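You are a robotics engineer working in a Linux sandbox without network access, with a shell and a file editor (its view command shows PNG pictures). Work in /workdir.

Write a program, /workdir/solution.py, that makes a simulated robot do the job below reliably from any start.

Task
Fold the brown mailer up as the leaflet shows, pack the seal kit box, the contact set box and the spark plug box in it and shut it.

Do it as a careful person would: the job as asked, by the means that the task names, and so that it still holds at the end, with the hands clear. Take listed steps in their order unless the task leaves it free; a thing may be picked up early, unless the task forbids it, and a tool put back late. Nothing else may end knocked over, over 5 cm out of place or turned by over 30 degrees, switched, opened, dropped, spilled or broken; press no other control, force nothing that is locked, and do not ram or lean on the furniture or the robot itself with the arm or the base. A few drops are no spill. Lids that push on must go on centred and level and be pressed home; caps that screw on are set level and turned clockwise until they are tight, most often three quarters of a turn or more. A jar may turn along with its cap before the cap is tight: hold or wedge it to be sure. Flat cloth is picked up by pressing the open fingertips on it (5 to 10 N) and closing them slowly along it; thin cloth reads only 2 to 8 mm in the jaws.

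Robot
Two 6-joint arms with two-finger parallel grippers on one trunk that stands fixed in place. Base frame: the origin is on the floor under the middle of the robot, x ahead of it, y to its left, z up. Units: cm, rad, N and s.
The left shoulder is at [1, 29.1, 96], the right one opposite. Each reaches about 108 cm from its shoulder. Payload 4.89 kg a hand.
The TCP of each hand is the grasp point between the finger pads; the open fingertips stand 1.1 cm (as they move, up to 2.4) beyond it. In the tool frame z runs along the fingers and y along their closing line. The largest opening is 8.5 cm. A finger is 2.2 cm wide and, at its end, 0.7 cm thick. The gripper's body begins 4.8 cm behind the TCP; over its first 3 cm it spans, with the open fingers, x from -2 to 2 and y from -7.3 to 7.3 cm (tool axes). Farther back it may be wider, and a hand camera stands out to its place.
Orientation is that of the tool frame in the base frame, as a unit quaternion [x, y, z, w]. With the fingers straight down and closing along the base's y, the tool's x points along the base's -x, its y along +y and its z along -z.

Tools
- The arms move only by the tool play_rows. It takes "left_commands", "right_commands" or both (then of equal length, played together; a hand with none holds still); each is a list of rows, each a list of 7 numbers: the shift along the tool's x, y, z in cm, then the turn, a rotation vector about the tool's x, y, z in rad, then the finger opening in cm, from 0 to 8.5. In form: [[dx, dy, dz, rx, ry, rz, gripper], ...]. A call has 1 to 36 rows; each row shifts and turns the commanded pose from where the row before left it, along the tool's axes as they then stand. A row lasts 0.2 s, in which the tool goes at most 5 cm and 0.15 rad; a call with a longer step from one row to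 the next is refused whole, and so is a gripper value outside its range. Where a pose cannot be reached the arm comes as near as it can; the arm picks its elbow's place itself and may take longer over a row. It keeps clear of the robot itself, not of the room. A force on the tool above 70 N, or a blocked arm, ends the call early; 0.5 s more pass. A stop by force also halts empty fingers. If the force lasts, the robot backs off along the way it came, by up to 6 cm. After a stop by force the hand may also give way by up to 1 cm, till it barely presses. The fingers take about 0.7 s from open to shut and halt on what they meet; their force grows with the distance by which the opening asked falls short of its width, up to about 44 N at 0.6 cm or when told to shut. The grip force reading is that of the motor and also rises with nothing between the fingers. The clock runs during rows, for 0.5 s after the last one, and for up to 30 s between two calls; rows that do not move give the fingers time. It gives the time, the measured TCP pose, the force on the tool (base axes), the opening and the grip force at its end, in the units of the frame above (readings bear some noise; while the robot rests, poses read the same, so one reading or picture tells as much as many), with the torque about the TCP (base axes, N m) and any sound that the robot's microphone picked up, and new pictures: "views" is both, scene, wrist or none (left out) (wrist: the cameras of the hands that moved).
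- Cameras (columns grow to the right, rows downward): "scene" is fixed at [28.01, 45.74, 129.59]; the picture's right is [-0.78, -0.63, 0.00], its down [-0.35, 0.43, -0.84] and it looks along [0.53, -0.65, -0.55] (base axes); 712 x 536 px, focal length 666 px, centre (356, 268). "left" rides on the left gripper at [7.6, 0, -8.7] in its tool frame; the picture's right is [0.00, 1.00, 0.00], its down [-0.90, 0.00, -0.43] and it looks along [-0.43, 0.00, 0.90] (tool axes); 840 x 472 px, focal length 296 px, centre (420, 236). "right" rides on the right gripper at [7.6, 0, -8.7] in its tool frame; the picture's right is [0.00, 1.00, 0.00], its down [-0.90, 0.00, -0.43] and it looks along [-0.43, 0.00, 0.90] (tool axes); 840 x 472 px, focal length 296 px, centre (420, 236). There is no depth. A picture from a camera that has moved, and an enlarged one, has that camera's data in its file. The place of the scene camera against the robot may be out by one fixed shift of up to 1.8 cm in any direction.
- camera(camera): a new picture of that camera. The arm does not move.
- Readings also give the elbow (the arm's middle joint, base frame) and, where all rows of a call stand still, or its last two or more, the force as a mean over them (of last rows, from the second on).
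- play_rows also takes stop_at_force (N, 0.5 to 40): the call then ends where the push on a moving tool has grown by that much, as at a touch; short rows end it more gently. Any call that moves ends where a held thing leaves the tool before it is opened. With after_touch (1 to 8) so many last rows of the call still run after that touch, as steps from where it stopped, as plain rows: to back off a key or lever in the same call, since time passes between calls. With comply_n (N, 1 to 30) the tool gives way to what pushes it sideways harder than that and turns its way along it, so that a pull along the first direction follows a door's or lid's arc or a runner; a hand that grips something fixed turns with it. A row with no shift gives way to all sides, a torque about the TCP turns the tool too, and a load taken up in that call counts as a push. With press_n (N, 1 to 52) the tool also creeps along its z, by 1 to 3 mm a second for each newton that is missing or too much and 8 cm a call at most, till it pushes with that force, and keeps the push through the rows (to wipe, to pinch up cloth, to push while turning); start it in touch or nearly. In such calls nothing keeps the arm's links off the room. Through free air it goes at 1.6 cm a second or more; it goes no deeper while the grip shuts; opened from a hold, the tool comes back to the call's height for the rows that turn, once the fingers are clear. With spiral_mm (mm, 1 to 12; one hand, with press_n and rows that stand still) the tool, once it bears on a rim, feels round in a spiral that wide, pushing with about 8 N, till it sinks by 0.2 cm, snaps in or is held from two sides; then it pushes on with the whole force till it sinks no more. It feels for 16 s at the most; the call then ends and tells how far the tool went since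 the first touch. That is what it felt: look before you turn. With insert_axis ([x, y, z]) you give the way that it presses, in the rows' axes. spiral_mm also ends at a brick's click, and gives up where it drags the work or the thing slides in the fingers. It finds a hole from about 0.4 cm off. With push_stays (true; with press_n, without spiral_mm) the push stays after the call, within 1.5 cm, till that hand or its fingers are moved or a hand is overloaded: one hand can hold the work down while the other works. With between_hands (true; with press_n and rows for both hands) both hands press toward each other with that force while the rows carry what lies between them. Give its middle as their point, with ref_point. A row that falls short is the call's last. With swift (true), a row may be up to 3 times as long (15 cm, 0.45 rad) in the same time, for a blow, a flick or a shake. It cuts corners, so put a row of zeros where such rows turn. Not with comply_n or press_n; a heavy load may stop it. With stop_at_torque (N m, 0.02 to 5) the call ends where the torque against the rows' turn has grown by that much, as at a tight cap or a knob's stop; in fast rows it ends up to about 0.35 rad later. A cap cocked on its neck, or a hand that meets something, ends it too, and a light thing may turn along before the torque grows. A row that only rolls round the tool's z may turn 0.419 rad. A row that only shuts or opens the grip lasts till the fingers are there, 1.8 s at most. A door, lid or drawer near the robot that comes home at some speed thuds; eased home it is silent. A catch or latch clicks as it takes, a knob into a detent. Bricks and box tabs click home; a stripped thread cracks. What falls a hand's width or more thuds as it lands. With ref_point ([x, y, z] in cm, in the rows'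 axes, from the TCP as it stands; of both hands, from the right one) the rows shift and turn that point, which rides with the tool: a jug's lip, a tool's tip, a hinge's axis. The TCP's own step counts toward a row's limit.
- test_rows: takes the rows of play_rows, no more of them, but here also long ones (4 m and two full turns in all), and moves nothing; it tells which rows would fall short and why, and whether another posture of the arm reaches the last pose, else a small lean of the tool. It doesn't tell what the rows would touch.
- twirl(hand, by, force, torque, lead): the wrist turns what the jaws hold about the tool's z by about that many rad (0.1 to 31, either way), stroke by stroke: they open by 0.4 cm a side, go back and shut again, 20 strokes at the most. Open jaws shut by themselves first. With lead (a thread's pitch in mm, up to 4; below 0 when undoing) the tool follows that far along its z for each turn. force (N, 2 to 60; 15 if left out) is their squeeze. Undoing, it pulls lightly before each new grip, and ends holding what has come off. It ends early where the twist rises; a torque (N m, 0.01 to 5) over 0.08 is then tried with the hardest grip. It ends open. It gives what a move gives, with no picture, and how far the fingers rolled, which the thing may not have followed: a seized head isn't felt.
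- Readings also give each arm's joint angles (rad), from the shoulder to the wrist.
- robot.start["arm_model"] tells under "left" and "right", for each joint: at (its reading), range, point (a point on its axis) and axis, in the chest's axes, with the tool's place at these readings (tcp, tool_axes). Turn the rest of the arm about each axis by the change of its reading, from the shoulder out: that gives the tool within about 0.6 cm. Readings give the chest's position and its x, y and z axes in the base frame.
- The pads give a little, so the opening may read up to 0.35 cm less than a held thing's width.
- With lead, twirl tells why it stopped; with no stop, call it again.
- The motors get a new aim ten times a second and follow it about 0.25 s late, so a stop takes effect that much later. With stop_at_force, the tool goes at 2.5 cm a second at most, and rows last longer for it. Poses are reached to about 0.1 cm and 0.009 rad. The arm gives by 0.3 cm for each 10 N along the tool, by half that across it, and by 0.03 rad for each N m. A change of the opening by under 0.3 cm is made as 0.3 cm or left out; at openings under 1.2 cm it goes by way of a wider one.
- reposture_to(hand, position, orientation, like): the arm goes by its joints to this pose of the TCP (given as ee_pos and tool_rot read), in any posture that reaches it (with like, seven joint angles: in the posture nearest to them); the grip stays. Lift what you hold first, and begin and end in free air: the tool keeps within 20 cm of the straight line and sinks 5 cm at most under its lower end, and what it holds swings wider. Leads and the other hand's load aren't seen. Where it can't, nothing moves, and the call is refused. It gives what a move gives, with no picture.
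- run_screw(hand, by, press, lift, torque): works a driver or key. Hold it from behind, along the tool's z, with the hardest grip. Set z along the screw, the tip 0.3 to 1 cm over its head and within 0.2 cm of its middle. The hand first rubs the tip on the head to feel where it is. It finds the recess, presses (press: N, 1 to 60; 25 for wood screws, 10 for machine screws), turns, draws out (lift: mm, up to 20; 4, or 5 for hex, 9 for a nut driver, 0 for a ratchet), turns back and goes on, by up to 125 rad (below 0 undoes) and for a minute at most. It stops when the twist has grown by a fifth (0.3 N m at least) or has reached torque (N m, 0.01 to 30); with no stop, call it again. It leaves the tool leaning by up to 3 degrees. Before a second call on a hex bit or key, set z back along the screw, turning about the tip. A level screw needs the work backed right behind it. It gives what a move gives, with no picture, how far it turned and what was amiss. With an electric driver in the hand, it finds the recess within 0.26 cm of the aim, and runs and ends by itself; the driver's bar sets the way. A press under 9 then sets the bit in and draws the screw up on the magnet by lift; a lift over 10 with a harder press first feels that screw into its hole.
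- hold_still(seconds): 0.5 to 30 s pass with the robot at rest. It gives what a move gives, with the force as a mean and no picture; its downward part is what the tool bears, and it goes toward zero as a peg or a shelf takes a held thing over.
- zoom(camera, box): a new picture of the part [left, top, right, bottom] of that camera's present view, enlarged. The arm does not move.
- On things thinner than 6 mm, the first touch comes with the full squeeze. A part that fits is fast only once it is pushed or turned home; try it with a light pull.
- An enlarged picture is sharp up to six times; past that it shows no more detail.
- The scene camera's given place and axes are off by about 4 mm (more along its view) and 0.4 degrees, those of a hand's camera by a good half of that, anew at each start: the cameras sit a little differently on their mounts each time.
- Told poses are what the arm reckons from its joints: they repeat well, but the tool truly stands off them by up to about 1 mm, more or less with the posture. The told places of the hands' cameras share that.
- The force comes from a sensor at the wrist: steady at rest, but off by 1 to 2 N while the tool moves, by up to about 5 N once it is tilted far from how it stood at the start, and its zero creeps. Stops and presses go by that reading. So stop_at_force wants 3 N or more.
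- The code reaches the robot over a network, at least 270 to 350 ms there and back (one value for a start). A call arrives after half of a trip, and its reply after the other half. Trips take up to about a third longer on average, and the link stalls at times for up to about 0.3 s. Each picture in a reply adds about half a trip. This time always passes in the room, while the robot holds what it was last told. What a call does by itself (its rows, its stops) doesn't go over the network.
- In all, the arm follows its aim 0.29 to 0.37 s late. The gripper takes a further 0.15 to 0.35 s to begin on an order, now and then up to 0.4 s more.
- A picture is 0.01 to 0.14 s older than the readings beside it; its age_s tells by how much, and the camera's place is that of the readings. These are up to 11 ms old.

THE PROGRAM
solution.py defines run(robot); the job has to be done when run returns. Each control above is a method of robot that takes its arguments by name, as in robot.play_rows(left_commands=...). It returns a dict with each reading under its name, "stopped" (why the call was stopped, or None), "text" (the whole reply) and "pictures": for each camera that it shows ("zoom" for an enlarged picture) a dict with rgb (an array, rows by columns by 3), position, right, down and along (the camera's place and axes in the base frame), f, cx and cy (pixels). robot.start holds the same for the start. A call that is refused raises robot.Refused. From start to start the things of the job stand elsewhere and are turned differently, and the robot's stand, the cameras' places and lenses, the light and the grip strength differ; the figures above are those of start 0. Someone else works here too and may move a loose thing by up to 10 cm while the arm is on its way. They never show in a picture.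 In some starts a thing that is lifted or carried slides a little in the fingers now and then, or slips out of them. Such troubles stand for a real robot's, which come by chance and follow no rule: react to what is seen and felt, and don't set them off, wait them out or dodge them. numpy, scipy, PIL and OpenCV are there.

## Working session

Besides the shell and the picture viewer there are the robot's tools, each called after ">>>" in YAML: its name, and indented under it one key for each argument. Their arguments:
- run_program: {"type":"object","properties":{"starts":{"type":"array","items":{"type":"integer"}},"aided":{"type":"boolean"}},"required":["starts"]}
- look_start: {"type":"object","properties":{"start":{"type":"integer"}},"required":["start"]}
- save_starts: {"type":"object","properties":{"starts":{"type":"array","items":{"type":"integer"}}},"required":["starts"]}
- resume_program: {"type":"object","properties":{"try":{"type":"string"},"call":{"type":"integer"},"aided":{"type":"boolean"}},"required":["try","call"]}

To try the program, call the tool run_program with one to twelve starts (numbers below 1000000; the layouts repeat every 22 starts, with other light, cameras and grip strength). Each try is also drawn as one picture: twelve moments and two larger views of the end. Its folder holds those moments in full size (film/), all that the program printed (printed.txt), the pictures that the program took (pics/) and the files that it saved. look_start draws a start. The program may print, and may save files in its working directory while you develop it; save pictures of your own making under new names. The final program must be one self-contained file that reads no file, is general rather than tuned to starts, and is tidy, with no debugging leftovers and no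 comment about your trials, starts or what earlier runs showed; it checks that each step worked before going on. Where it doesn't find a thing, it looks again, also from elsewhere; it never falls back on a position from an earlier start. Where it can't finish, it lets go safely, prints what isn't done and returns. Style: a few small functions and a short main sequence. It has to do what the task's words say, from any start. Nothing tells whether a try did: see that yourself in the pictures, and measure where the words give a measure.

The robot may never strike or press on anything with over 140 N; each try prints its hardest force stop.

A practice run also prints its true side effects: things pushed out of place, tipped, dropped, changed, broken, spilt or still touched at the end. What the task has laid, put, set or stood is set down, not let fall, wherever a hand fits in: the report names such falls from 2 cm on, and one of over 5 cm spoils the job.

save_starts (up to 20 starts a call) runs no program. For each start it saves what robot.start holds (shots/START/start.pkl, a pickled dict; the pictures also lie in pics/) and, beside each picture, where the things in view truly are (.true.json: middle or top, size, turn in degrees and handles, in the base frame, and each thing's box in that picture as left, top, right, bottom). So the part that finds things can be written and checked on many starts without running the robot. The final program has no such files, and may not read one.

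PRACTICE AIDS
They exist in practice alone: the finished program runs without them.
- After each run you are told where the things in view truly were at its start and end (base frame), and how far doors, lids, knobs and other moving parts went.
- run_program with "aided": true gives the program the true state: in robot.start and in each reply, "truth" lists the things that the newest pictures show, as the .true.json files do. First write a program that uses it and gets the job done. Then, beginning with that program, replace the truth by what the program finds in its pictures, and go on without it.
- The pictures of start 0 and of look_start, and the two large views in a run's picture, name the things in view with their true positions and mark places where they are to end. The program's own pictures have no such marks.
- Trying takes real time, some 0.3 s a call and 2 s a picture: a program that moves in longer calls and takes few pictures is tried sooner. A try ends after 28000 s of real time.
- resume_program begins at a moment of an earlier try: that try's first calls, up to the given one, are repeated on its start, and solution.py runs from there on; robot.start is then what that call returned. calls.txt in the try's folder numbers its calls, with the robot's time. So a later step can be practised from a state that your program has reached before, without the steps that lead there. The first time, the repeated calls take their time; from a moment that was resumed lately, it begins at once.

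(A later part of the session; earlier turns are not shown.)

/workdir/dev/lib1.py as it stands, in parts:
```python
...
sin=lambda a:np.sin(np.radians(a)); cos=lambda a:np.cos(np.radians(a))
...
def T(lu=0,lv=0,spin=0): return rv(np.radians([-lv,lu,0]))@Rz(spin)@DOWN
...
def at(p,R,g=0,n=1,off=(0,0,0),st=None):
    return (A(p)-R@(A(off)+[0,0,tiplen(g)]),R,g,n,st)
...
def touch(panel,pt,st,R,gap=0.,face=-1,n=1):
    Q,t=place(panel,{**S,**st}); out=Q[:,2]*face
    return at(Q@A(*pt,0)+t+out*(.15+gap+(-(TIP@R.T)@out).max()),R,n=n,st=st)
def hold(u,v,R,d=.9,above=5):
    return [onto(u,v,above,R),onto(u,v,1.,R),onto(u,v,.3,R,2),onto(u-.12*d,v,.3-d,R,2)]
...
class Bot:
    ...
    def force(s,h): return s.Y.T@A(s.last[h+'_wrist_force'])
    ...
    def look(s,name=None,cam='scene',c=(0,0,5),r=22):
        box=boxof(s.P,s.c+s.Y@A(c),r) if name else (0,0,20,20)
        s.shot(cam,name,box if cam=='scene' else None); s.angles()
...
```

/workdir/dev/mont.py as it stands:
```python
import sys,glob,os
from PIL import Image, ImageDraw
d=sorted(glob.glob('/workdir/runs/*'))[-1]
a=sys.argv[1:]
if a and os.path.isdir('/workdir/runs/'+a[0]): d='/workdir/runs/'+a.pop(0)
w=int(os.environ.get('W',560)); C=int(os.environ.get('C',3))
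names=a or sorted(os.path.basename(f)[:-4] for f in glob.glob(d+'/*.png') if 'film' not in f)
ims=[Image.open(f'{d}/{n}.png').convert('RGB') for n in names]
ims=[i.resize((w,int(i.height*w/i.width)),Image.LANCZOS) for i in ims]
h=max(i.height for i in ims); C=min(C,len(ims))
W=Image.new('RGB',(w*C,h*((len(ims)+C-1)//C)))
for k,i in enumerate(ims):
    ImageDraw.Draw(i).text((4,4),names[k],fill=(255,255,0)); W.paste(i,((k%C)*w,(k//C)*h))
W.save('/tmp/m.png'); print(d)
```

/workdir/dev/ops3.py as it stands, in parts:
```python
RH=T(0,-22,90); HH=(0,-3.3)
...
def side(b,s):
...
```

```bash
cd /workdir/dev; cat ops.py ops2.py ops3.py e11.py; cat fake.py
```

```text
PARK=at((-8,24,16),T())
def under(hinge_u,sg,a,r,v,R,st=None,n=1):
    out=A(sg*sin(a),0,-cos(a))
    return at(A(hinge_u+sg*r*cos(a),v,.15+r*sin(a))+out*(.15+(-(TIP@R.T)@out).max()),R,st=st,n=n)
def raise_base(b):
    RR=T(18,-25,90); V=2; X=(-1.07,0,0)
    b.go(right=hold(10.1,V,RR,1.5),left=[at((-12.2,V,8),T(),off=X),at((-12.2,V,1),T(),off=X),at((-12.2,V,-.12),T(),off=X,n=4)],tag='A hold')
    b.go(left=[at((-11.1,V,-.12),T(),off=X)],v=.25,tag='A push')
    edge=lambda a,r,lean: at((5.65-r*cos(a),V,r*sin(a)),T(-lean),off=X)
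    RL=T(-40); up=lambda a,r=15.8: under(5.65,-1,a,r,V,RL)
    b.go(left=[edge(2,16.72,0),edge(5,16.68,5),edge(10,16.62,15),edge(15,16.55,28),edge(20,16.5,40)],v=.5,w=.06,tag='A lift')
    b.go(left=[up(25,17),up(32,16.3),up(40,16),up(50),up(62),up(74),up(84),up(90),under(5.65,-1,90,15.8,V,RL,n=2)],v=2,tag='A raise')
    b.look()
    b.go(left=[up(70),up(50),up(30),onto(-10,V+1,.4,T(-42,12))],v=3,tag='A wait')
def start_front(b):
    RR=T(18,-25,90); R2=T(10,-30,0); H=(1.5,1); V=3; r=5.65-H[0]
    press=lambda a: onto(5.65-r*cos(a),H[1],r*sin(a)+.3,R2)
    b.go(right=[onto(10.1,2,2,RR),onto(8,1,7,T(18,-28,45)),onto(4.5,H[1],6,R2),press(55)],v=2,tag='C over')
    S['back']=38
    b.go(right=[press(40),press(25),press(10),onto(H[0]-.15,H[1],-1.2,R2,4)],v=.6,tag='C press')
    lean=T(-42,15)
    fw=lambda a,r=4.8: touch('front',(-5.65-r,V),{'front':a},lean)
    b.go(left=[fw(30,5.3),fw(45,5.1),fw(60,4.9)]+[fw(a) for a in (75,85)],v=.7,tag='C bend')
    b.look(); S.update(front=43)
    b.go(left=[fw(65),fw(38,5.3),at((-14,8,8),lean),at((-6,22,20),T(0,10,-60))],v=3,tag='C back')
    b.look(); b.update()
    return H,R2
def fold_back(b,H0,R0):
    H=(-2.4,-3.5); R2=T(-36,-24,10); V=1.5
    RL=T(0,35,-158); X=(-1.07,0,0)
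    def wing(a,r=15.1,du=0,d=2.6): return at(A(5.65+r*cos(a)+du,11.3,r*sin(a))+RL[:,2]*d,RL,off=X,st={'back':max(a,38)})
    b.go(right=[onto(*H0,1.5,R0,2),onto(*H,2,R2),onto(*H,.3,R2,2),onto(H[0]-.15,H[1],-1.2,R2,2)],left=[at((10,24,20),T(0,20,-120)),at((22.5,17,15),RL),wing(18,du=1.2)],tag='B reach')
    back=lambda a,r,v,R=RL: touch('back',(5.65+r,v),{'back':a,'lid':float(np.interp(a,[124,172],[0,-52]))},R)
    R3=T(14,18,-158); R4=T(8,20,-158)
    b.go(left=[wing(a) for a in(22,30,40,50,60,72,85)]+[back(98,12.5,9.3),back(108,11.5,7.5,T(8,30,-158)),back(112,9,4,R3),back(113,4.5,V,R3),back(121,4.5,V,R3)],v=1.2,tag='B lid')
    b.go(left=[back(a,4.5,V,R4) for a in(135,150)],v=.5,tag='B 150')
    b.look()
    b.go(left=[back(a,4.5,V,R4) for a in(160,172)],v=.4,tag='B 172')
    b.look('b2'); S.update(back=85,beL=-35,beR=-35,lid=-17)
    b.go(left=[back(150,4.5,V,R4),back(130,4.5,V,R3),at((7,V,4.8),R3),at((13,6,4),T(8,35,-158))],v=1.5,tag='B back')
    b.go(left=[at((15,18,6),T(8,35,-158)),at((12,28,14),T(0,10,-100)),PARK],tag='B park')
    b.look('b3'); b.update()
    return H,R2
def fold_front(b,H0,R0):
    R2=T(-8,-30,0); H=(2.6,-1.5); V=3
    lean=lambda a: T(*mix(a,[50,122,165],[-42,-30,-22],[18,24,24]))
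    fw=lambda a,r=4.6: touch('front',(-5.65-r,V),{'front':a},lean(a))
    b.go(right=[onto(*H0,1.5,R0,2),onto(*H,2,R2),onto(*H,.3,R2,2),onto(H[0]-.15,H[1],-1.3,R2,2)],left=[at((-14,V+3,6),lean(0)),at((-12.8,V,1.8),lean(0)),fw(38)],tag='F hold')
    b.go(left=[fw(a) for a in (60,75,90,105,120,135,150)],v=.7,tag='F 150')
    b.go(left=[fw(a) for a in (160,172)],v=.5,tag='F fold')
    b.look('f1'); S.update(front=86,feL=-35,feR=-35)
    b.go(left=[fw(a) for a in (150,130,110,90,70)]+[at((-13,8,10),lean(70)),PARK],v=2,tag='F back')
    b.look('f2'); b.update()
    return H,R2
def walls(b):
    raise_base(b); fold_front(b,*fold_back(b,*start_front(b)))
def mirror(st,s): return st if s>0 else {(k[:-1]+{'L':'R','R':'L'}[k[-1]] if k[-1] in 'LR' else k):a for k,a in st.items()}
def ears(b,s):
    RH=T(0,-22,90); H=(0,-3.3)
    def ear(name,wall,sg,a,R,r=3.7,h=2.2,gap=0):
        w=S[wall]+mix(a,[-35,20,90,160],[0,5,0,-12])
        return touch(name,(sg*(5.65+h),9.5+r),{name:a,wall:w},R,gap=gap)
    Rb=lambda a: T(*mix(a,[-30,30,90,135,175],[0,-5,-15,-22,-22],[48,45,35,22,15],[-10,0,0,0,0]))
    be=lambda a,**k: ear('beL','back',1,a,Rb(a),**k)
    b.side(s,[at((2,28,12),Rb(0)),at((12,20,4),Rb(0)),be(-52,r=4.7,h=1.6,gap=.3)],[at((0,-4,10),RH)]+hold(*H,RH,1.2),tag='D reach')
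    b.side(s,[be(-30,r=4.4,h=1.8)]+[be(a) for a in range(-10,171,15)],v=1.2,tag='D back')
    b.look('d%d'%s); S.update(mirror({'beL':92},s))
    Rf=lambda a: T(*mix(a,[-30,30,90,135,175],[-15,-10,0,8,12],[10,20,30,22,15],[0,0,0,0,0]))
    fe=lambda a,**k: ear('feL','front',-1,a,Rf(a),**k)
    b.side(s,[be(150),at((1,4.5,3),Rb(170)),at((0,5,9),Rb(170)),at((-10,12,9),Rf(-50)),fe(-55,r=4.2,gap=.3)],v=2.5,tag='D over')
    b.look()
    b.side(s,[fe(-30,r=4.2)]+[fe(a) for a in range(-10,171,15)],v=1.2,tag='D front')
    b.look(); S.update(mirror({'feL':92},s))
    b.side(s,[fe(150),at((-1,4.5,3),Rf(170)),at((-1,5,10),Rf(170)),PARK],v=3,tag='D park')
    b.side(s,None,[onto(*H,1.5,RH,2),at((0,-4,10),RH)],tag='D release')
    b.look('e%d'%s); b.update()
RH=T(0,-22,90); HH=(0,-3.3)
def nudge(b,s):
    Rn=T(5,65,0); R=T(-15,10)
    w=lambda a,v=11.9: touch('wingL',(16.5,v),{'back':a},Rn)
    f=lambda a: touch('front',(-10.2,6),{'front':a},R)
    b.side(s,[at((-12,12,8),R),f(55),f(75),f(92),f(92)[:3]+(2,{'front':90}),f(70),at((-11,14,9),R),at((5,22,10),T(0,45)),w(50,17),w(50),w(65),w(80),w(97),w(97)[:3]+(2,{'back':90}),w(80),w(80,17)],[at((0,-4,10),RH)]+hold(*HH,RH,1.2),v=3,tag='N')
    b.look('n'); S.update(front=86,back=84)
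def side(b,s):
    R0=T(0,0,-90); X=(-1.07,0,0)
    b.side(s,[at((0,25,8),R0),at((0,23,1),R0,off=X),at((0,23,-.12),R0,off=X,n=4)],None if b.force('left' if s<0 else 'right')[2]>8 or s<0 else [at((0,-4,10),RH)]+hold(*HH,RH,1.2),tag='E reach')
    b.side(s,[at((0,21.7,-.12),R0,off=X)],v=.25,tag='E push')
    edge=lambda a,r,lean: at((0,9.82+r*cos(a),r*sin(a)),T(0,lean,-90),off=X,st={'outerL':a})
    b.side(s,[edge(3,11.85,0),edge(7,11.75,8),edge(13,11.6,20),edge(20,11.45,32),edge(27,11.3,40)],v=.5,w=.06,tag='E lift')
    b.look()
    inner=lambda o,p,R,r=4.7: touch('innerL',(0,16.3+r),{'outerL':o,'topL':p*.55,'innerL':p*.45},R)
    b.side(s,[inner(40,4,T(0,40,-90),5.2),inner(55,6,T(0,38,-90),4.8),inner(70,6,T(0,30,-80)),inner(90,6,T(0,25,-60)),inner(90,30,T(0,15,-30),4.5),inner(90,60,T(0,5,0),4.3),inner(90,80,T(),4.2)],v=1.2,tag='E raise')
    b.look('s%da'%s)
    G=4.6; OUT=10.1
    jaw=lambda g,z,n=1,p=180: at((0,OUT-g/2,z),T(),g=g,n=n,st={'outerL':90,'topL':min(90,p*.55),'innerL':p-min(90,p*.55)})
    b.side(s,[at((0,5.6+g/2,6.9),T(),g=g,n=2,st={'outerL':90,'topL':44,'innerL':36}) for g in (1.5,3,G,G)],tag='E open')
    b.look()
    b.side(s,[jaw(G,5,p=105),jaw(G,2.6,p=133)],v=.6,tag='E down')
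    b.look('s%db'%s)
    b.side(s,[jaw(3.6,2.3,3,145),jaw(2.7,2.2,3,155),jaw(1.9,2.2,3,166)],tag='E close')
    b.look()
    b.side(s,[at((0,9.5,2.2),T(),g=.9,n=5)],tag='E pinch')
    b.look(); S.update(mirror(dict(outerL=90,topL=90,innerL=90,feL=90,beL=90),s))
    b.side(s,[at((0,9.5,2.2),T(),g=3,n=4),at((0,9.5,10),T(),g=3),PARK],tag='E leave')
    b.side(s,None,[onto(*HH,1.5,RH,2),at((0,-4,10),RH)],tag='E release')
    b.look('s%dc'%s); b.update()
def main(b):
    stages(b,[walls,lambda b:ears(b,1),lambda b:ears(b,-1),lambda b:nudge(b,-1),lambda b:side(b,-1),lambda b:side(b,1)],3,dict(back=67,front=75,lid=-17,beL=92,beR=92,feL=92,feR=92))
import numpy as np, pickle
from scipy.spatial.transform import Rotation as Rot
A=np.array
def rv(v): return Rot.from_rotvec(v).as_matrix()
class Arm:
    def __init__(s,m):
        s.idx=[0,1,3,4,5,6]
        s.q0=A(m['at'])[s.idx]; s.P=A(m['point'])[s.idx]+[0,0,96]; s.W=A(m['axis'])[s.idx]; s.W/=np.linalg.norm(s.W,axis=1)[:,None]
        s.tcp=A(m['tcp'])+[0,0,96]; s.R0=Rot.from_matrix(A(m['tool_axes']).T).as_matrix(); s.rng=A(m['range'])[s.idx]; s.q=s.q0.copy()
    def fk(s,q):
        R=np.eye(3); t=np.zeros(3); Ps=[]; Ws=[]
        for i in range(6):
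            p=R@s.P[i]+t; w=R@s.W[i]; Ps.append(p); Ws.append(w)
            D=rv(w*(q[i]-s.q0[i])); R=D@R; t=D@(t-p)+p
        return R@s.tcp+t,R@s.R0,A(Ps),A(Ws)
    def ik(s,p,R,q=None,it=40):
        q=(s.q if q is None else q).copy()
        for _ in range(it):
            x,Q,P,W=s.fk(q)
            e=np.r_[p-x,30*Rot.from_matrix(R@Q.T).as_rotvec()]
            if np.linalg.norm(e)<.01: break
            J=np.vstack([np.cross(W,x-P).T,30*W.T])
            d=J.T@np.linalg.solve(J@J.T+.5*np.eye(6),e)
            q=np.clip(q+d/max(1,np.abs(d).max()/.3),s.rng[:,0],s.rng[:,1])
        return q,np.linalg.norm(e)
    def balls(s,q,g):
        x,R,P,W=s.fk(q); out=[]
        def cap(a,b,r,name):
            for t in np.linspace(0,1,max(2,int(np.linalg.norm(b-a)/2.5))): out.append((*(a+(b-a)*t),r,name))
        side=(P[4]-P[3])/np.linalg.norm(P[4]-P[3])
        cap(P[1],P[2]+side*13.1,5.8,0); cap(P[2]+side*13.1,P[2],5.8,0); cap(P[2],P[3],4.2,1)
        cap(P[3]-side*2,P[4],4.2,2)
        w3=x-R[:,2]*24.2; f=(w3-P[4])/10
        cap(P[4]-f*2,w3,4.2,3); cap(w3-R[:,2]*2,x-R[:,2]*11,4.3,4)
        T=lambda *v: x+R@A(v,float)
        cap(T(7.6,0,-9.5),T(8.6,0,-11.5),2.6,5); cap(T(-5,0,-11),T(-5,0,-13),2,5)
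        tip=2.4-1.3*(g/8.5)**2
        for sg in (-1,1):
            cap(T(0,sg*(g/2+.4),tip-.9),T(0,sg*(g/2+.4),tip-3.5),.9,7)
            cap(T(0,sg*(g/2+1.6),tip-4.8),T(0,sg*(4.9+g*.07),-7),1.6,6); cap(T(0,sg*3,-8.5),T(0,0,-8),3,6)
        return A(out)
NAMES=['upper','fore','w1','w2','hand','cam','knuckle','finger']
import sys; sys.path.insert(0,'/workdir/dev')
from hand import parts
def polydist(X,poly):
    P=A(poly,float); Q=np.roll(P,-1,0); E=Q-P
    d=X[:,None,:2]-P; t=np.clip((d*E).sum(-1)/(E*E).sum(-1),0,1); e=np.linalg.norm(d-t[...,None]*E,axis=-1).min(1)
    cr=E[:,0]*d[...,1]-E[:,1]*d[...,0]; ins=(cr>=0).all(1)|(cr<=0).all(1)
    z=np.abs(X[:,2])-.15
    return np.where(ins,z,np.hypot(e,np.maximum(z,0)))
class Refused(Exception): pass
class Fake:
    Refused=Refused
    def __init__(s,n,verbose=True):
        s.start=pickle.load(open(f'/workdir/shots/{n}/start.pkl','rb'))
        import json
        T={}
        for c in ['scene','left','right']:
            for t in json.load(open(f'/workdir/shots/{n}/pics/000_{c}.true.json'))['things']: T[t['name']]=t
        s.start['truth']=[dict(t,now=45) if 'now' in t else t for t in T.values()]
        s.arm={h:Arm(s.start['arm_model'][h]) for h in ('left','right')}
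        s.cmd={h:s.arm[h].fk(s.arm[h].q)[:2] for h in s.arm}; s.g={h:8.5 for h in s.arm}; s.t=0; s.n=0; s.verbose=verbose; s.tag=''
    def reply(s):
        r=dict(s.start); r['t']=round(s.t,1); r['text']=''; r['pictures']=dict(r['pictures'],zoom=r['pictures']['scene'])
        for h,a in s.arm.items():
            p,R=a.fk(a.q)[:2]; r[h+'_ee_pos']=p.round(2).tolist(); r[h+'_tool_rot']=Rot.from_matrix(R).as_quat().round(3).tolist(); r[h+'_gripper_width']=s.g[h]
            r[h+'_joint angles']=np.insert(a.q,2,0).tolist()
        return r
    def note(s,bot,i,tag,S,place,SHAPES):
        s.bot,s.i0,s.tag,s.S,s.place,s.SHAPES=bot,i,tag,S,place,SHAPES
        if not hasattr(s,'over'): s.over={'left':{},'right':{}}; s.prev={'left':{},'right':{}}
    def clear(s,i,near):
        b=s.bot
        for h,sts in b.sts.items():
            if s.i0+i<len(sts):
                st,f=sts[s.i0+i]; st=st or {}; a=s.prev[h]
                s.over[h]={k:a.get(k,s.S.get(k,0))*(1-f)+st.get(k,s.S.get(k,0))*f for k in {*a,*st}}
                if f==1: s.prev[h]=st; s.over[h]=dict(st)
        ang={**s.S,**s.over['left'],**s.over['right']}; pl={k:s.place(k,ang) for k in s.SHAPES}; W={}
        for h,a in s.arm.items():
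            p,R=a.fk(a.q)[:2]; p=b.Y.T@(p-b.c); R=b.Y.T@R; W[h]={}
            z=(parts(s.g[h])['tip']@R.T+p)[:,2].min()
            if z<-.2: p=p+[0,0,.3-z]
            for nm,X in parts(s.g[h]).items():
                X=X@R.T+p; W[h][nm]=X
                def put(k,d):
                    k=h[0].upper()+nm+'-'+k
                    if d<near.get(k,(9,))[0]: near[k]=(d,i)
                if nm not in('tip','pad'): put('table',X[:,2].min())
                for k,(Q,t) in pl.items():
                    if nm=='tip' or nm=='pad' and Q[2,2]>.99: continue
                    Z=(X-t)@Q; Z=Z[np.abs(Z[:,2])<1.5]
                    if len(Z): put(k,polydist(Z,s.SHAPES[k]).min()+(.6 if nm=='pad' and(k=='base' or k in s.over[h]) else 0))
                for k,(lo,hi) in getattr(s,'blocks',{}).items():
                    put(k,np.linalg.norm(np.maximum(0,np.maximum(A(lo)-X,X-A(hi))),axis=1).min())
        from scipy.spatial import cKDTree
        d=cKDTree(np.concatenate(list(W['left'].values()))).query(np.concatenate(list(W['right'].values())),distance_upper_bound=4)[0].min()
        if d-1.5<near.get('hands',(9,))[0]: near['hands']=(d-1.5,i)
    def play_rows(s,left_commands=None,right_commands=None,**kw):
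        rows={h:r for h,r in (('left',left_commands),('right',right_commands)) if r}; s.n+=1
        n=len(next(iter(rows.values()))); near={}; worst=(99,); low=(99,); err={h:0 for h in rows}; marg={h:(9,) for h in rows}
        for i in range(n):
            for h in rows:
                r=A(rows[h][i]); assert np.linalg.norm(r[:3])<=5.001 and np.linalg.norm(r[3:6])<=(.42 if abs(r[3])+abs(r[4])<1e-9 else .1501),r
                p,R=s.cmd[h]; s.cmd[h]=(p+R@r[:3],R@rv(r[3:6])); s.g[h]=r[6]
                a=s.arm[h]; a.q,e=a.ik(*s.cmd[h]); err[h]=max(err[h],e)
                m=np.minimum(a.q-a.rng[:,0],a.rng[:,1]-a.q); m[4]=min(m[4],abs(np.sin(a.q[4]))); marg[h]=min(marg[h],(round(m.min(),2),int(m.argmin())))
            if hasattr(s,'bot'): s.clear(i,near)
            L,Rr=[s.arm[h].balls(s.arm[h].q,s.g[h]) for h in ('left','right')]
            D=np.linalg.norm(L[:,None,:3]-Rr[None,:,:3],axis=2)-L[:,None,3]-Rr[None,:,3]
            k=np.unravel_index(D.argmin(),D.shape); worst=min(worst,(round(D.min(),1),NAMES[int(L[k[0],4])],NAMES[int(Rr[k[1],4])],i))
            for h,X in (('L',L),('R',Rr)):
                X=X[(X[:,4]<7)&(X[:,4]>0)]; z=X[:,2]-X[:,3]-74; low=min(low,(round(z.min(),1),h,NAMES[int(X[z.argmin(),4])]))
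        s.t+=n*.2+.9
        m=[f'{k}:{d:.1f}@{i}' for k,(d,i) in sorted(near.items(),key=lambda x:x[1]) if d<.7]
        if worst[0]<2 and not {worst[1],worst[2]}<={'cam','knuckle','finger'}: m.append('GAP%s'%(worst,))
        if low[0]<1.5 and low[2] in('fore','w1','w2'): m.append('LOW%s'%(low,))
        m+=[f'IK {h} {e:.1f}' for h,e in err.items() if e>.05]+[f'LIM {h} j{x[1]+1} {x[0]}' for h,x in marg.items() if x[0]<.2]
        if (m or s.verbose) and not getattr(s,"quiet",0): print(s.n,s.tag,f'({n})',*m)
        return s.reply()
    def zoom(s,**k): s.n+=1; return s.reply()
    camera=zoom
    def hold_still(s,seconds): s.n+=1; s.t+=seconds; return s.reply()
if __name__=='__main__':
    import sys,os
    os.makedirs('/tmp/fk',exist_ok=True); os.chdir('/tmp/fk')
    ns={}; exec(open('/workdir/solution.py').read(),ns)
    f=Fake(int(sys.argv[1]),'v' in sys.argv)
    if 'X' in os.environ: f.fix=(A([float(os.environ['X']),float(os.environ.get('Y',0)),74]),np.eye(3))
    ns['run'](f); print('t',f.t,'calls',f.n)
```

```bash
cd /workdir/dev; sed -i 's/w(97),w(97)/w(94),w(94)/' ops3.py; sed -i 's/jaw(3.6,2.3,3,145),jaw(2.7,2.2,3,155),jaw(1.9,2.2,3,166)/jaw(3.6,2.5,3,145),jaw(2.7,2.5,3,155),jaw(1.9,2.5,3,166)/; s/9.5,2.2)/9.5,2.5)/g' ops3.py; ./mk.sh lib1.py ops.py ops2.py ops3.py e11.py; python3 fake.py 45
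```

```text
49 N (36) Llink-lid:-0.1@32 Rpad-wingR:-0.1@30 Llink-wingL:-0.1@32 Rpad-front:0.6@7
54 E lift (16) Rpad-innerR:0.6@15
60 E down (8) Rlink-topR:0.3@7 Rlink-outerR:0.4@7 Rpad-feR:0.5@7 Rpad-beR:0.5@7 Rpad-outerR:0.6@7
62 E close (9) Rlink-topR:0.1@3 Rpad-feR:0.2@0 Rpad-beR:0.2@0 Rlink-outerR:0.2@3 Rlink-innerR:0.4@0 Rpad-outerR:0.5@3 Rpad-topR:0.6@0
64 E pinch (5) Rlink-innerR:-0.1@1 Rlink-topR:0.1@0 Rpad-feR:0.2@4 Rpad-beR:0.2@4 Rpad-innerR:0.5@0 Rlink-outerR:0.6@0
71 E lift (16) Lpad-innerL:0.6@15
77 E down (8) Llink-topL:0.3@7 Llink-outerL:0.4@7 Lpad-feL:0.6@7 Lpad-beL:0.6@7 Lpad-outerL:0.7@7
79 E close (9) Llink-topL:0.1@3 Lpad-feL:0.2@0 Llink-outerL:0.2@3 Lpad-beL:0.2@0 Llink-innerL:0.5@0 Lpad-outerL:0.5@3 Lpad-topL:0.7@0
81 E pinch (5) Llink-innerL:-0.1@1 Llink-topL:0.1@0 Lpad-feL:0.2@4 Lpad-beL:0.2@4 Lpad-innerL:0.5@0 Llink-outerL:0.6@0
t 188.7 calls 85
```

>>> resume_program:
  try: "018_start45"
  call: 50
  aided: true

```text
start 45: the program ran to its end; ended at 228 s after 38 calls; force stops 0; side effects: none; picture: runs/020_start45/film.png
truly, at the start (base frame, cm): brown mailer middle [66.4, 4.2, 74.1], turned -89.0 degrees; seal kit box middle [85.7, -33.1, 74.9], turned 91.0 degrees; brown mailer inside top [66.8, 4.2, 74.3], turned -89.0 degrees; contact set box middle [81.7, -16.3, 74.9], turned -81.0 degrees; spark plug box middle [91.9, 34.4, 75.1], turned -142.0 degrees; brown mailer right inner wall middle [66.7, -14.9, 74.1], turned to 0.0 degrees (shut 90.0, open 0.0); brown mailer right wall top middle [66.6, -11.8, 74.1], turned to 0.0 degrees (shut 90.0, open 0.0); brown mailer left inner wall middle [66.1, 23.4, 74.1], turned to 0.0 degrees (shut 90.0, open 0.0); brown mailer right front ear middle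 [58.1, -7.9, 74.1], turned to -0.0 degrees (shut 90.0, open 0.0); brown mailer right outer wall middle [66.6, -8.5, 74.1], turned to -0.0 degrees (shut 90.0, open 0.0); brown mailer left wall top middle [66.1, 20.2, 74.1], turned to 0.0 degrees (shut 90.0, open 0.0); brown mailer left outer wall middle [66.2, 17.0, 74.1], turned to -0.0 degrees (shut 90.0, open 0.0); brown mailer left back ear middle [74.6, 16.3, 74.1], turned to 0.0 degrees (shut 90.0, open 0.0); brown mailer right back ear middle [75.0, -7.6, 74.1], turned to 0.0 degrees (shut 90.0, open 0.0); brown mailer left front ear middle [57.8, 16.1, 74.1], turned to -0.0 degrees (shut 90.0, open 0.0); brown mailer left lid wing middle [83.2, 15.3, 74.1], turned to 0.0 degrees (shut 90.0, open 0.0)
truly, at the end (base frame, cm): brown mailer middle [66.3, 4.1, 74.1], turned -89.0 degrees; seal kit box middle [85.7, -33.1, 74.9], turned 91.0 degrees; brown mailer inside top [66.7, 4.1, 74.3], turned -89.0 degrees; contact set box middle [81.7, -16.3, 74.9], turned -81.0 degrees; spark plug box middle [91.9, 34.4, 75.1], turned -142.0 degrees; brown mailer lid middle [74.5, 4.2, 85.1], turned to -15.1 degrees (shut 90.0, open 0.0); brown mailer right lid wing middle [74.7, -6.6, 85.2], turned to 1.1 degrees (shut 90.0, open 0.0); brown mailer right back ear middle [69.9, -5.2, 77.2], turned to 92.7 degrees (shut 90.0, open 0.0); brown mailer right front ear middle [63.2, -5.4, 77.0], turned to 90.8 degrees (shut 90.0, open 0.0); brown mailer front wall middle [60.5, 4.0, 77.0], turned to 86.9 degrees (shut 90.0, open 0.0); brown mailer back wall middle [72.3, 4.2, 77.1], turned to 84.2 degrees (shut 90.0, open 0.0); brown mailer tuck flap middle [77.4, 4.3, 92.6], turned to -0.0 degrees (shut 90.0, open 0.0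); brown mailer right outer wall middle [66.5, -8.7, 74.2], turned to 0.0 degrees (shut 90.0, open 0.0); brown mailer right wall top middle [66.6, -11.9, 74.2], turned to 5.3 degrees (shut 90.0, open 0.0); brown mailer left back ear middle [69.6, 13.5, 77.2], turned to 93.6 degrees (shut 90.0, open 0.0); brown mailer left front ear middle [62.9, 13.4, 77.0], turned to 92.4 degrees (shut 90.0, open 0.0)
truly, parts that move: brown mailer right inner wall turns from 90 (shut) to 0 (open) degrees: 0 at the start, 0 to 19.3 on the way, 4.1 at the end; brown mailer right wall top turns from 90 (shut) to 0 (open) degrees: 0 at the start, 0 to 22.4 on the way, 5.3 at the end; brown mailer left inner wall turns from 90 (shut) to 0 (open) degrees: 0 at the start, 0 to 3.2 on the way, 3.2 at the end; brown mailer right front ear turns from 90 (shut) to 0 (open) degrees: -0 at the start, -36.4 to 170.5 on the way, 90.8 at the end; brown mailer right outer wall turns from 90 (shut) to 0 (open) degrees: -0 at the start, -0 to 6.4 on the way, 0 at the end; brown mailer left wall top turns from 90 (shut) to 0 (open) degrees: 0 at the start, 0 to 4.4 on the way, 4.4 at the end; brown mailer left outer wall turns from 90 (shut) to 0 (open) degrees: -0 at the start, -0 to -0 on the way, 0 at the end; brown mailer left back ear turns from 90 (shut) to 0 (open) degrees: 0 at the start, -34.3 to 172 on the way, 93.6 at the end
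```

```bash
cd /workdir/dev; cat $(W=700 C=2 python3 mont.py)/log.txt
```

```text
    back=67 beL=94 beR=93 feL=92 feR=91 front=75 lid=-18 wingL=1 ([66.3, 4.1, 74.1], 1.0, 0)
2 N t 147.4 L [-0.0,3.3,0.6] F[-2,-2,24] R [10.2,-11.9,9.8] F[-3,4,-1] 
3 N t 148.9 L [-0.0,3.3,0.6] F[-2,-2,24] R [10.2,-17.0,9.7] F[-4,4,-2] 
    back=84 beL=94 beR=93 feL=92 feR=91 front=87 lid=-15 wingL=1 wingR=1 ([66.3, 4.1, 74.1], 1.0, 0)
5 E reach t 154.8 L F[-2,-2,24] R [-0.1,-24.0,0.0] F[-1,0,2] 
6 E push t 157.1 L F[-2,-2,24] R [-0.1,-23.0,0.0] F[1,-11,4] 
7 E lift t 161.4 L F[-2,-1,24] R [-0.0,-20.8,4.6] F[-1,-2,0] 
    back=84 beL=94 feL=92 front=87 innerR=19 lid=-15 outerR=6 topR=22 wingL=1 ([66.3, 4.1, 74.1], 1.0, 0)
9 E raise t 167.6 L F[-1,-2,24] R [-0.0,-5.3,7.5] F[1,-1,1] 
    back=84 beL=94 beR=93 feL=92 feR=91 front=87 lid=-15 wingR=1 ([66.3, 4.1, 74.1], 1.0, 0)
11 E open t 171.0 L F[-2,-1,24] R [-0.0,-7.9,7.0] F[1,0,1] 4.64 
    back=84 beL=94 beR=93 feL=92 feR=91 front=87 lid=-15 topR=5 wingR=1 ([66.3, 4.1, 74.1], 1.0, 0)
13 E down t 174.2 L F[-1,-1,24] R [-0.1,-7.8,2.6] F[1,-1,1] 4.64 
    back=84 beL=94 beR=93 feL=92 feR=91 front=87 innerR=4 topR=5 wingR=1 ([66.3, 4.1, 74.1], 1.0, 0)
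15 E close t 177.8 L F[-2,-1,24] R [-0.1,-9.2,2.5] F[0,0,0] 1.92 
    back=84 beL=94 beR=93 feL=92 feR=91 front=87 innerR=4 topR=5 wingR=1 ([66.3, 4.1, 74.1], 1.0, 0)
17 E pinch t 180.9 L F[-2,-2,24] R [-0.0,-9.5,2.5] F[0,0,0] 0.87 
    back=84 beL=94 beR=93 feL=92 feR=91 front=87 innerR=4 topR=5 wingR=1 ([66.3, 4.1, 74.1], 1.0, 0)
19 E leave t 185.5 L F[-1,-1,24] R [-8.1,-24.0,16.0] F[1,0,0] 
20 E release t 187.7 L [-0.0,4.0,10.0] F[0,-1,-2] R F[1,0,0] 
    back=84 beL=94 beR=93 feL=92 feR=91 front=87 lid=-15 wingL=1 ([66.3, 4.1, 74.1], 1.0, 0)
22 E reach t 193.3 L [-0.0,24.1,0.0] F[1,-1,3] R [0.0,-3.3,0.6] F[-3,-2,22] 
23 E push t 195.6 L [-0.1,23.1,0.0] F[-1,9,3] R F[-3,-2,22] 
24 E lift t 199.9 L [-0.1,20.7,4.5] F[1,-1,0] R F[-3,-2,22] 
    back=84 beR=93 feR=91 front=87 innerL=3 lid=-15 topL=4 topR=5 wingR=1 ([66.3, 4.1, 74.1], 1.0, 0)
26 E raise t 206.1 L [-0.1,5.3,7.5] F[0,1,0] R F[-3,-2,23] 
    back=84 beL=94 beR=93 feL=92 feR=91 front=87 lid=-15 topR=5 wingL=1 ([66.3, 4.1, 74.1], 1.0, 0)
28 E open t 209.5 L [-0.1,7.9,6.9] F[0,-1,0] 4.6 R F[-3,-2,23] 
    back=84 beL=94 beR=93 feL=92 feR=91 front=87 lid=-15 topL=4 wingL=1 ([66.3, 4.1, 74.1], 1.0, 0)
30 E down t 212.8 L [-0.1,7.8,2.6] F[0,0,0] 4.6 R F[-3,-2,23] 
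    back=84 beL=94 beR=93 feL=92 feR=91 front=87 topL=4 topR=5 wingL=1 ([66.3, 4.1, 74.1], 1.0, 0)
32 E close t 216.5 L [-0.1,9.1,2.5] F[0,-1,0] 1.88 R F[-3,-1,23] 
    back=84 beL=94 beR=93 feL=92 feR=91 front=87 innerL=3 topL=4 wingL=1 ([66.3, 4.1, 74.1], 1.0, 0)
34 E pinch t 219.3 L [-0.1,9.5,2.5] F[0,0,0] 0.97 R F[-3,-1,23] 
    back=84 beL=94 beR=93 feL=92 feR=91 front=87 innerL=3 topL=4 wingL=1 ([66.3, 4.1, 74.1], 1.0, 0)
36 E leave t 224.5 L [-8.0,24.0,16.0] F[0,0,0] R F[-3,-1,23] 
37 E release t 226.8 L F[0,0,0] R [-0.0,-4.0,10.0] F[0,0,0] 
    back=84 beL=94 beR=93 feL=92 feR=91 front=87 lid=-15 topR=5 wingR=1 ([66.3, 4.1, 74.1], 1.0, 0)
```

View /tmp/m.png

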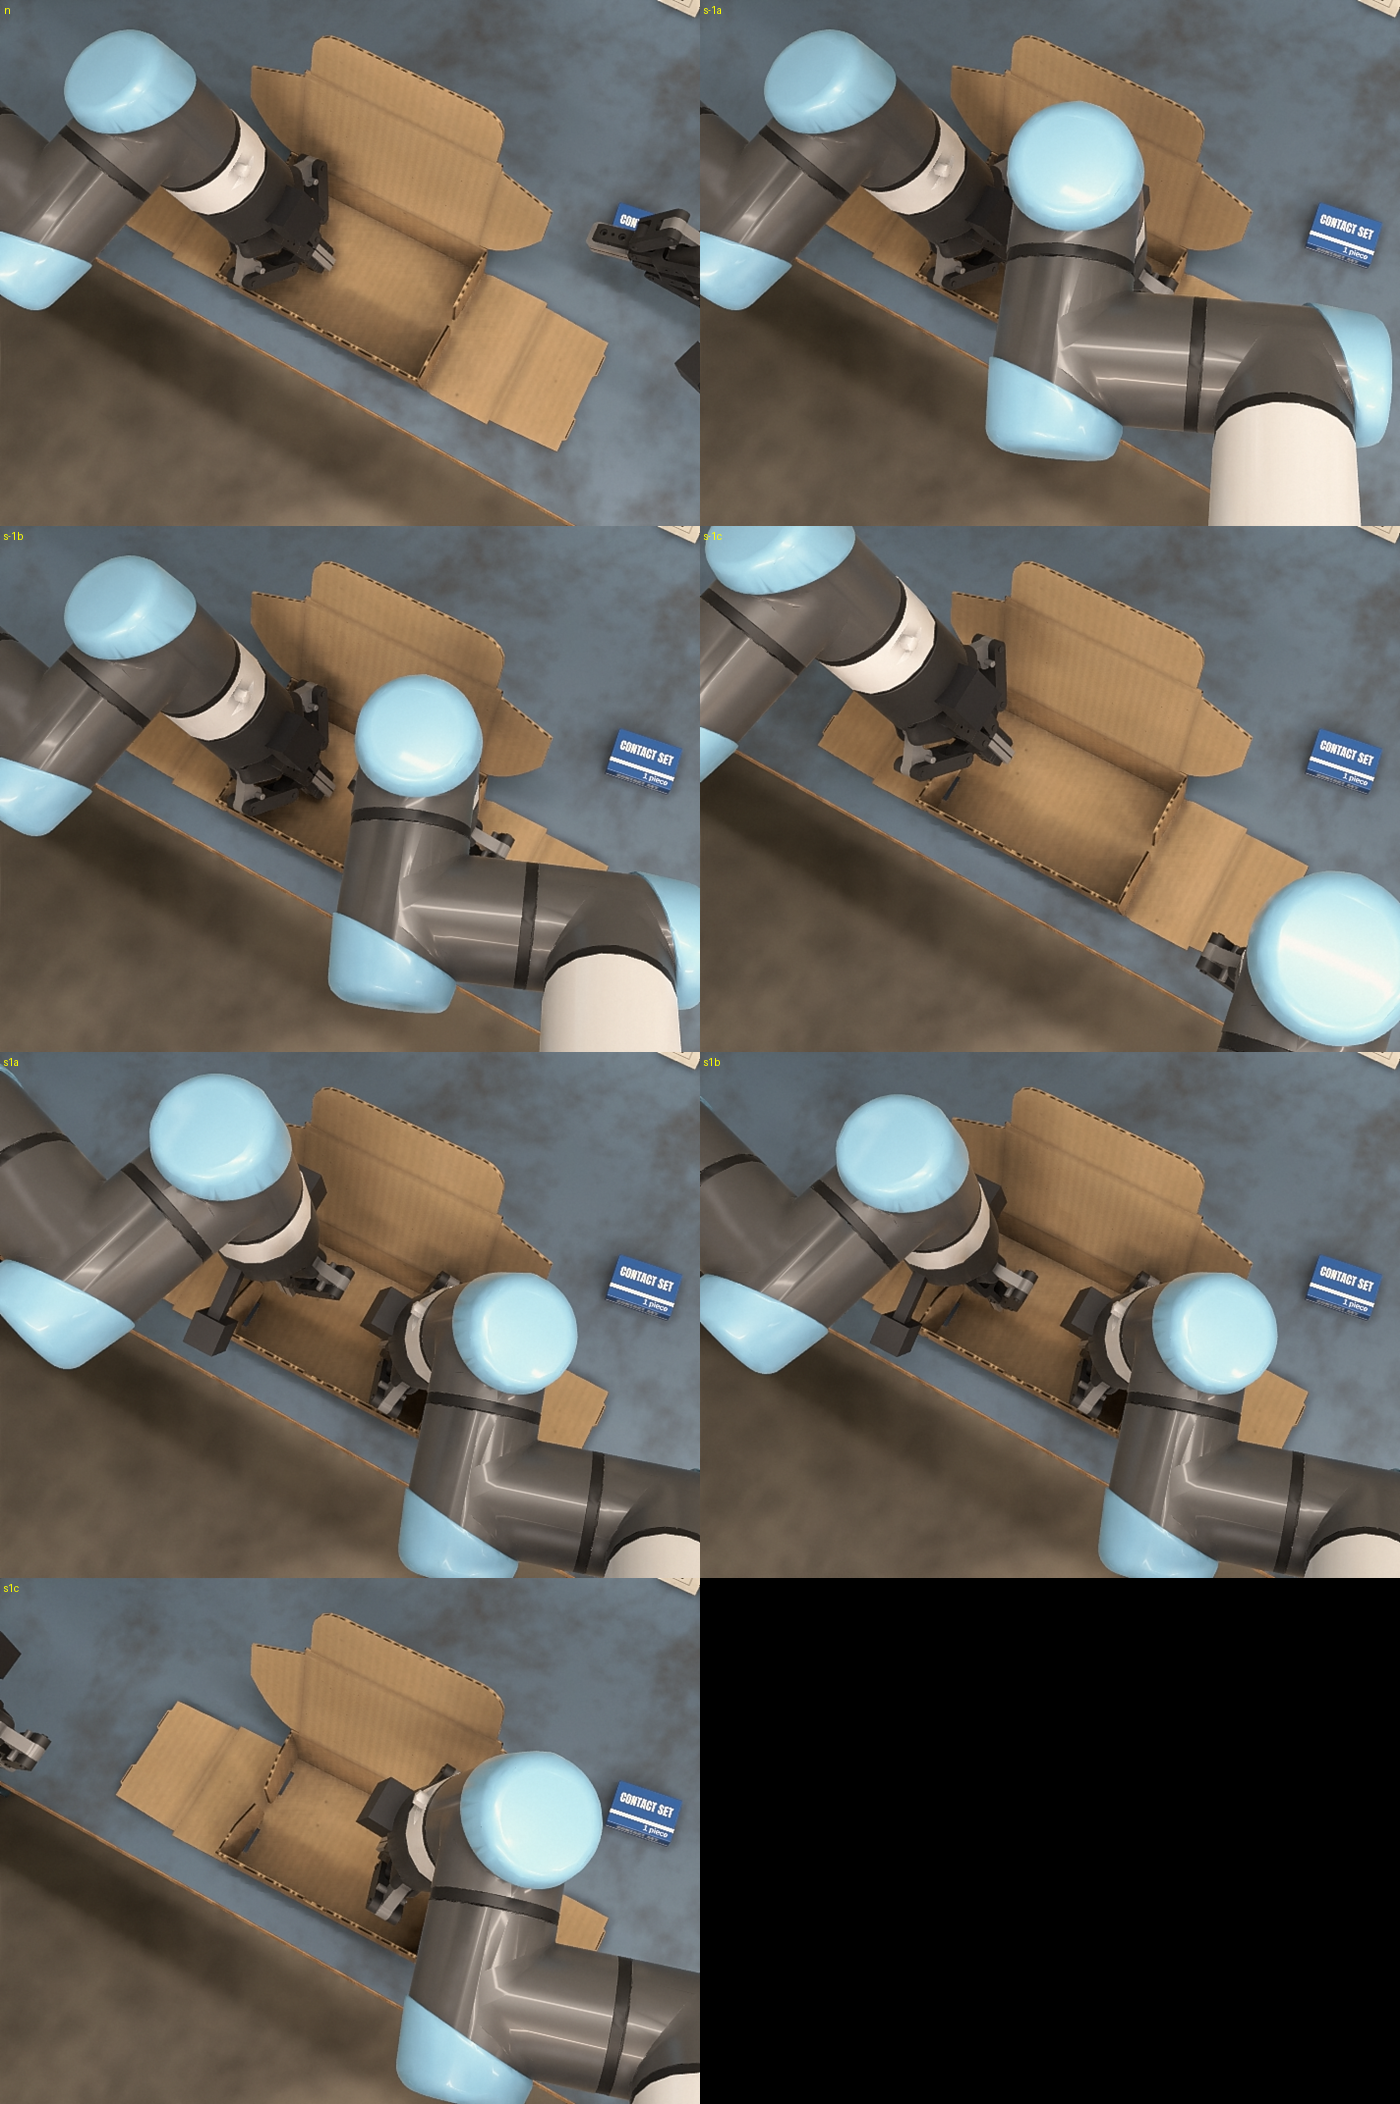

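```bash
cd /workdir/dev
python3 - <<'E'
s=open('ops3.py').read()
i=s.index("    b.side(s,[at((0,21.7,-.12)"); j=s.index("    b.look('s%da'%s)")
s=s[:i]+'''    b.side(s,[at((0,21.6,-.12),R0,off=X)],v=.25,tag='E push')
    edge=lambda a,r,lean,up=0: at((0,16+r*cos(a),r*sin(a)),T(0,lean,-90),off=(-1.07,0,-up),st={'topL':a*.55,'innerL':a*.45})
    b.side(s,[edge(6,5.6,0),edge(12,5.6,0),edge(17,5.6,0)],v=.5,tag='E pry')
    b.look()
    b.side(s,[at((0,22.6,1.2),R0,off=X,n=2),at((0,22.6,.05),R0,off=X,n=2),at((0,21.65,.05),R0,off=X,n=4)],tag='E again')
    b.look()
    b.side(s,[edge(12,5.65,5,.7),edge(18,5.65,15,.7),edge(25,5.6,28,.7),edge(32,5.5,40,.7)],v=.5,w=.08,tag='E lift')
    b.look()
    arc=lambda a,r,lean: at((0,9.82+r*cos(a),r*sin(a)),T(0,lean,-90),off=X,st={'outerL':a-5,'topL':10,'innerL':8})
    inner=lambda o,p,R,r=4.7: touch('innerL',(0,16.3+r),{'outerL':o,'topL':p*.55,'innerL':p*.45},R)
    b.side(s,[arc(16,9.6,40),arc(22,8.7,40),arc(35,8.5,40),arc(50,8.5,38)],v=.8,tag='E under')
    b.look()
    b.side(s,[inner(65,15,T(0,30,-80),2.5),inner(88,12,T(0,25,-55),2.7),inner(90,35,T(0,15,-25),3.3),inner(90,60,T(0,5,0),3.9),inner(90,80,T(),4.2)],v=1.2,tag='E raise')
'''+s[j:]
open('ops3.py','w').write(s)
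s=open('e11.py').read()
s=s.replace("],3,dict(back=67,front=75","],4,dict(back=84,front=87")
open('e11.py','w').write(s)
s=open('ops3.py').read()
s=s.replace("None if b.force('left' if s<0 else 'right')[2]>8 or s<0 else [at((0,-4,10),RH)]+hold(*HH,RH,1.2)","([at((0,-4,10),RH)] if s>0 else [])+hold(*HH,RH,1.2,above=3)")
open('ops3.py','w').write(s)
E
./mk.sh lib1.py ops.py ops2.py ops3.py e11.py; python3 fake.py 45; sed -n 48,58p ../runs/020_start45/calls.txt | cut -c1-150
```

```text
60 E under (10) Rlink-innerR:0.0@7 Rpad-innerR:0.5@6
62 E raise (17) Rlink-innerR:0.5@0
66 E down (8) Rlink-topR:0.3@7 Rlink-outerR:0.4@7 Rpad-feR:0.5@7 Rpad-beR:0.5@7 Rpad-outerR:0.6@7
68 E close (9) Rlink-topR:0.1@3 Rpad-feR:0.2@0 Rpad-beR:0.2@0 Rlink-outerR:0.2@3 Rlink-innerR:0.4@0 Rpad-outerR:0.5@3 Rpad-topR:0.6@0
70 E pinch (5) Rlink-innerR:-0.1@1 Rlink-topR:0.1@0 Rpad-feR:0.2@4 Rpad-beR:0.2@4 Rpad-innerR:0.5@0 Rlink-outerR:0.6@0
83 E under (10) Llink-innerL:0.0@7 Lpad-innerL:0.5@6
85 E raise (17) Llink-innerL:0.5@0
89 E down (8) Llink-topL:0.3@7 Llink-outerL:0.4@7 Lpad-feL:0.6@7 Lpad-beL:0.6@7 Lpad-outerL:0.7@7
91 E close (9) Llink-topL:0.1@3 Lpad-feL:0.2@0 Llink-outerL:0.2@3 Lpad-beL:0.2@0 Llink-innerL:0.5@0 Lpad-outerL:0.5@3 Lpad-topL:0.7@0
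93 E pinch (5) Llink-innerL:-0.1@1 Llink-topL:0.1@0 Lpad-feL:0.2@4 Lpad-beL:0.2@4 Lpad-innerL:0.5@0 Llink-outerL:0.6@0
t 198.90000000000003 calls 97
48 135.8 s play_rows
49 137.9 s play_rows
50 138.3 s zoom
51 138.9 s camera
52 147.4 s play_rows
53 148.9 s play_rows
54 149.3 s zoom
55 154.8 s play_rows
56 157.1 s play_rows
57 161.4 s play_rows
58 161.7 s zoom
```

```bash
cd /workdir/dev; tail -32 ../solution.py | head -20 | cut -c1-160; ls ../runs | tail -3
```

```text
def side(b,s):
    R0=T(0,0,-90); X=(-1.07,0,0)
    b.side(s,[at((0,25,8),R0),at((0,23,1),R0,off=X),at((0,23,-.12),R0,off=X,n=4)],([at((0,-4,10),RH)] if s>0 else [])+hold(*HH,RH,1.2,above=3),tag='E reach')
    b.side(s,[at((0,21.6,-.12),R0,off=X)],v=.25,tag='E push')
    edge=lambda a,r,lean,up=0: at((0,16+r*cos(a),r*sin(a)),T(0,lean,-90),off=(-1.07,0,-up),st={'topL':a*.55,'innerL':a*.45})
    b.side(s,[edge(6,5.6,0),edge(12,5.6,0),edge(17,5.6,0)],v=.5,tag='E pry')
    b.look()
    b.side(s,[at((0,22.6,1.2),R0,off=X,n=2),at((0,22.6,.05),R0,off=X,n=2),at((0,21.65,.05),R0,off=X,n=4)],tag='E again')
    b.look()
    b.side(s,[edge(12,5.65,5,.7),edge(18,5.65,15,.7),edge(25,5.6,28,.7),edge(32,5.5,40,.7)],v=.5,w=.08,tag='E lift')
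    b.look()
    arc=lambda a,r,lean: at((0,9.82+r*cos(a),r*sin(a)),T(0,lean,-90),off=X,st={'outerL':a-5,'topL':10,'innerL':8})
    inner=lambda o,p,R,r=4.7: touch('innerL',(0,16.3+r),{'outerL':o,'topL':p*.55,'innerL':p*.45},R)
    b.side(s,[arc(16,9.6,40),arc(22,8.7,40),arc(35,8.5,40),arc(50,8.5,38)],v=.8,tag='E under')
    b.look()
    b.side(s,[inner(65,15,T(0,30,-80),2.5),inner(88,12,T(0,25,-55),2.7),inner(90,35,T(0,15,-25),3.3),inner(90,60,T(0,5,0),3.9),inner(90,80,T(),4.2)],v=1.2,tag='
    b.look('s%da'%s)
    G=4.6; OUT=10.1
    jaw=lambda g,z,n=1,p=180: at((0,OUT-g/2,z),T(),g=g,n=n,st={'outerL':90,'topL':min(90,p*.55),'innerL':p-min(90,p*.55)})
    b.side(s,[at((0,5.6+g/2,6.9),T(),g=g,n=2,st={'outerL':90,'topL':44,'innerL':36}) for g in (1.5,3,G,G)],tag='E open')
018_start45
019_start45
020_start45
```

>>> resume_program:
  try: "020_start45"
  call: 54
  aided: true

```text
start 45: the program ran to its end; ended at 207 s after 24 calls; force stops 0; side effects: pk box is still touched; picture: runs/021_start45/film.png
truly, at the start (base frame, cm): brown mailer middle [66.4, 4.2, 74.1], turned -89.0 degrees; seal kit box middle [85.7, -33.1, 74.9], turned 91.0 degrees; brown mailer inside top [66.8, 4.2, 74.3], turned -89.0 degrees; contact set box middle [81.7, -16.3, 74.9], turned -81.0 degrees; spark plug box middle [91.9, 34.4, 75.1], turned -142.0 degrees; brown mailer right inner wall middle [66.7, -14.9, 74.1], turned to 0.0 degrees (shut 90.0, open 0.0); brown mailer right wall top middle [66.6, -11.8, 74.1], turned to 0.0 degrees (shut 90.0, open 0.0); brown mailer left inner wall middle [66.1, 23.4, 74.1], turned to 0.0 degrees (shut 90.0, open 0.0); brown mailer right front ear middle [58.1, -7.9, 74.1], turned to -0.0 degrees (shut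 90.0, open 0.0); brown mailer right outer wall middle [66.6, -8.5, 74.1], turned to -0.0 degrees (shut 90.0, open 0.0); brown mailer left wall top middle [66.1, 20.2, 74.1], turned to 0.0 degrees (shut 90.0, open 0.0); brown mailer left outer wall middle [66.2, 17.0, 74.1], turned to -0.0 degrees (shut 90.0, open 0.0); brown mailer left back ear middle [74.6, 16.3, 74.1], turned to 0.0 degrees (shut 90.0, open 0.0); brown mailer right back ear middle [75.0, -7.6, 74.1], turned to 0.0 degrees (shut 90.0, open 0.0); brown mailer left front ear middle [57.8, 16.1, 74.1], turned to -0.0 degrees (shut 90.0, open 0.0); brown mailer left lid wing middle [83.2, 15.3, 74.1], turned to 0.0 degrees (shut 90.0, open 0.0)
truly, at the end (base frame, cm): brown mailer middle [66.3, 4.6, 74.1], turned -89.0 degrees; seal kit box middle [85.7, -33.1, 74.9], turned 91.0 degrees; brown mailer inside top [66.7, 4.6, 74.3], turned -89.0 degrees; contact set box middle [81.7, -16.3, 74.9], turned -81.0 degrees; spark plug box middle [91.9, 34.4, 75.1], turned -142.0 degrees; brown mailer left front ear middle [62.9, 14.0, 77.0], turned to 92.2 degrees (shut 90.0, open 0.0); brown mailer left back ear middle [69.5, 14.0, 77.0], turned to 93.4 degrees (shut 90.0, open 0.0); brown mailer front wall middle [60.6, 4.5, 77.0], turned to 87.6 degrees (shut 90.0, open 0.0); brown mailer back wall middle [72.1, 4.7, 77.1], turned to 87.5 degrees (shut 90.0, open 0.0); brown mailer right wall top middle [66.5, -4.9, 80.0], turned to 77.2 degrees (shut 90.0, open 0.0); brown mailer right lid wing middle [74.1, -6.1, 85.3], turned to 1.1 degrees (shut 90.0, open 0.0); brown mailer left outer wall middle [66.2, 17.4, 74.2], turned to 0.2 degrees (shut 90.0, open 0.0); brown mailer right outer wall middle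 [66.5, -5.2, 77.1], turned to 89.6 degrees (shut 90.0, open 0.0); brown mailer right inner wall middle [66.5, -4.5, 77.2], turned to 101.9 degrees (shut 90.0, open 0.0); brown mailer right front ear middle [63.2, -4.9, 77.0], turned to 89.5 degrees (shut 90.0, open 0.0); brown mailer right back ear middle [69.8, -4.8, 77.0], turned to 89.5 degrees (shut 90.0, open 0.0)
truly, parts that move: brown mailer right inner wall turns from 90 (shut) to 0 (open) degrees: 0 at the start, 0 to 101.9 on the way, 101.9 at the end; brown mailer right wall top turns from 90 (shut) to 0 (open) degrees: 0 at the start, 0 to 85.7 on the way, 77.2 at the end; brown mailer left inner wall turns from 90 (shut) to 0 (open) degrees: 0 at the start, 0 to 0 on the way, 0 at the end; brown mailer right front ear turns from 90 (shut) to 0 (open) degrees: -0 at the start, -0 to 96.3 on the way, 89.5 at the end; brown mailer right outer wall turns from 90 (shut) to 0 (open) degrees: -0 at the start, -0 to 90.8 on the way, 89.6 at the end; brown mailer left wall top turns from 90 (shut) to 0 (open) degrees: 0 at the start, 0 to 0 on the way, -0 at the end; brown mailer left outer wall turns from 90 (shut) to 0 (open) degrees: -0 at the start, -0 to 0.2 on the way, 0.2 at the end; brown mailer left back ear turns from 90 (shut) to 0 (open) degrees: 0 at the start, 0 to 93.6 on the way, 93.4 at the end
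```

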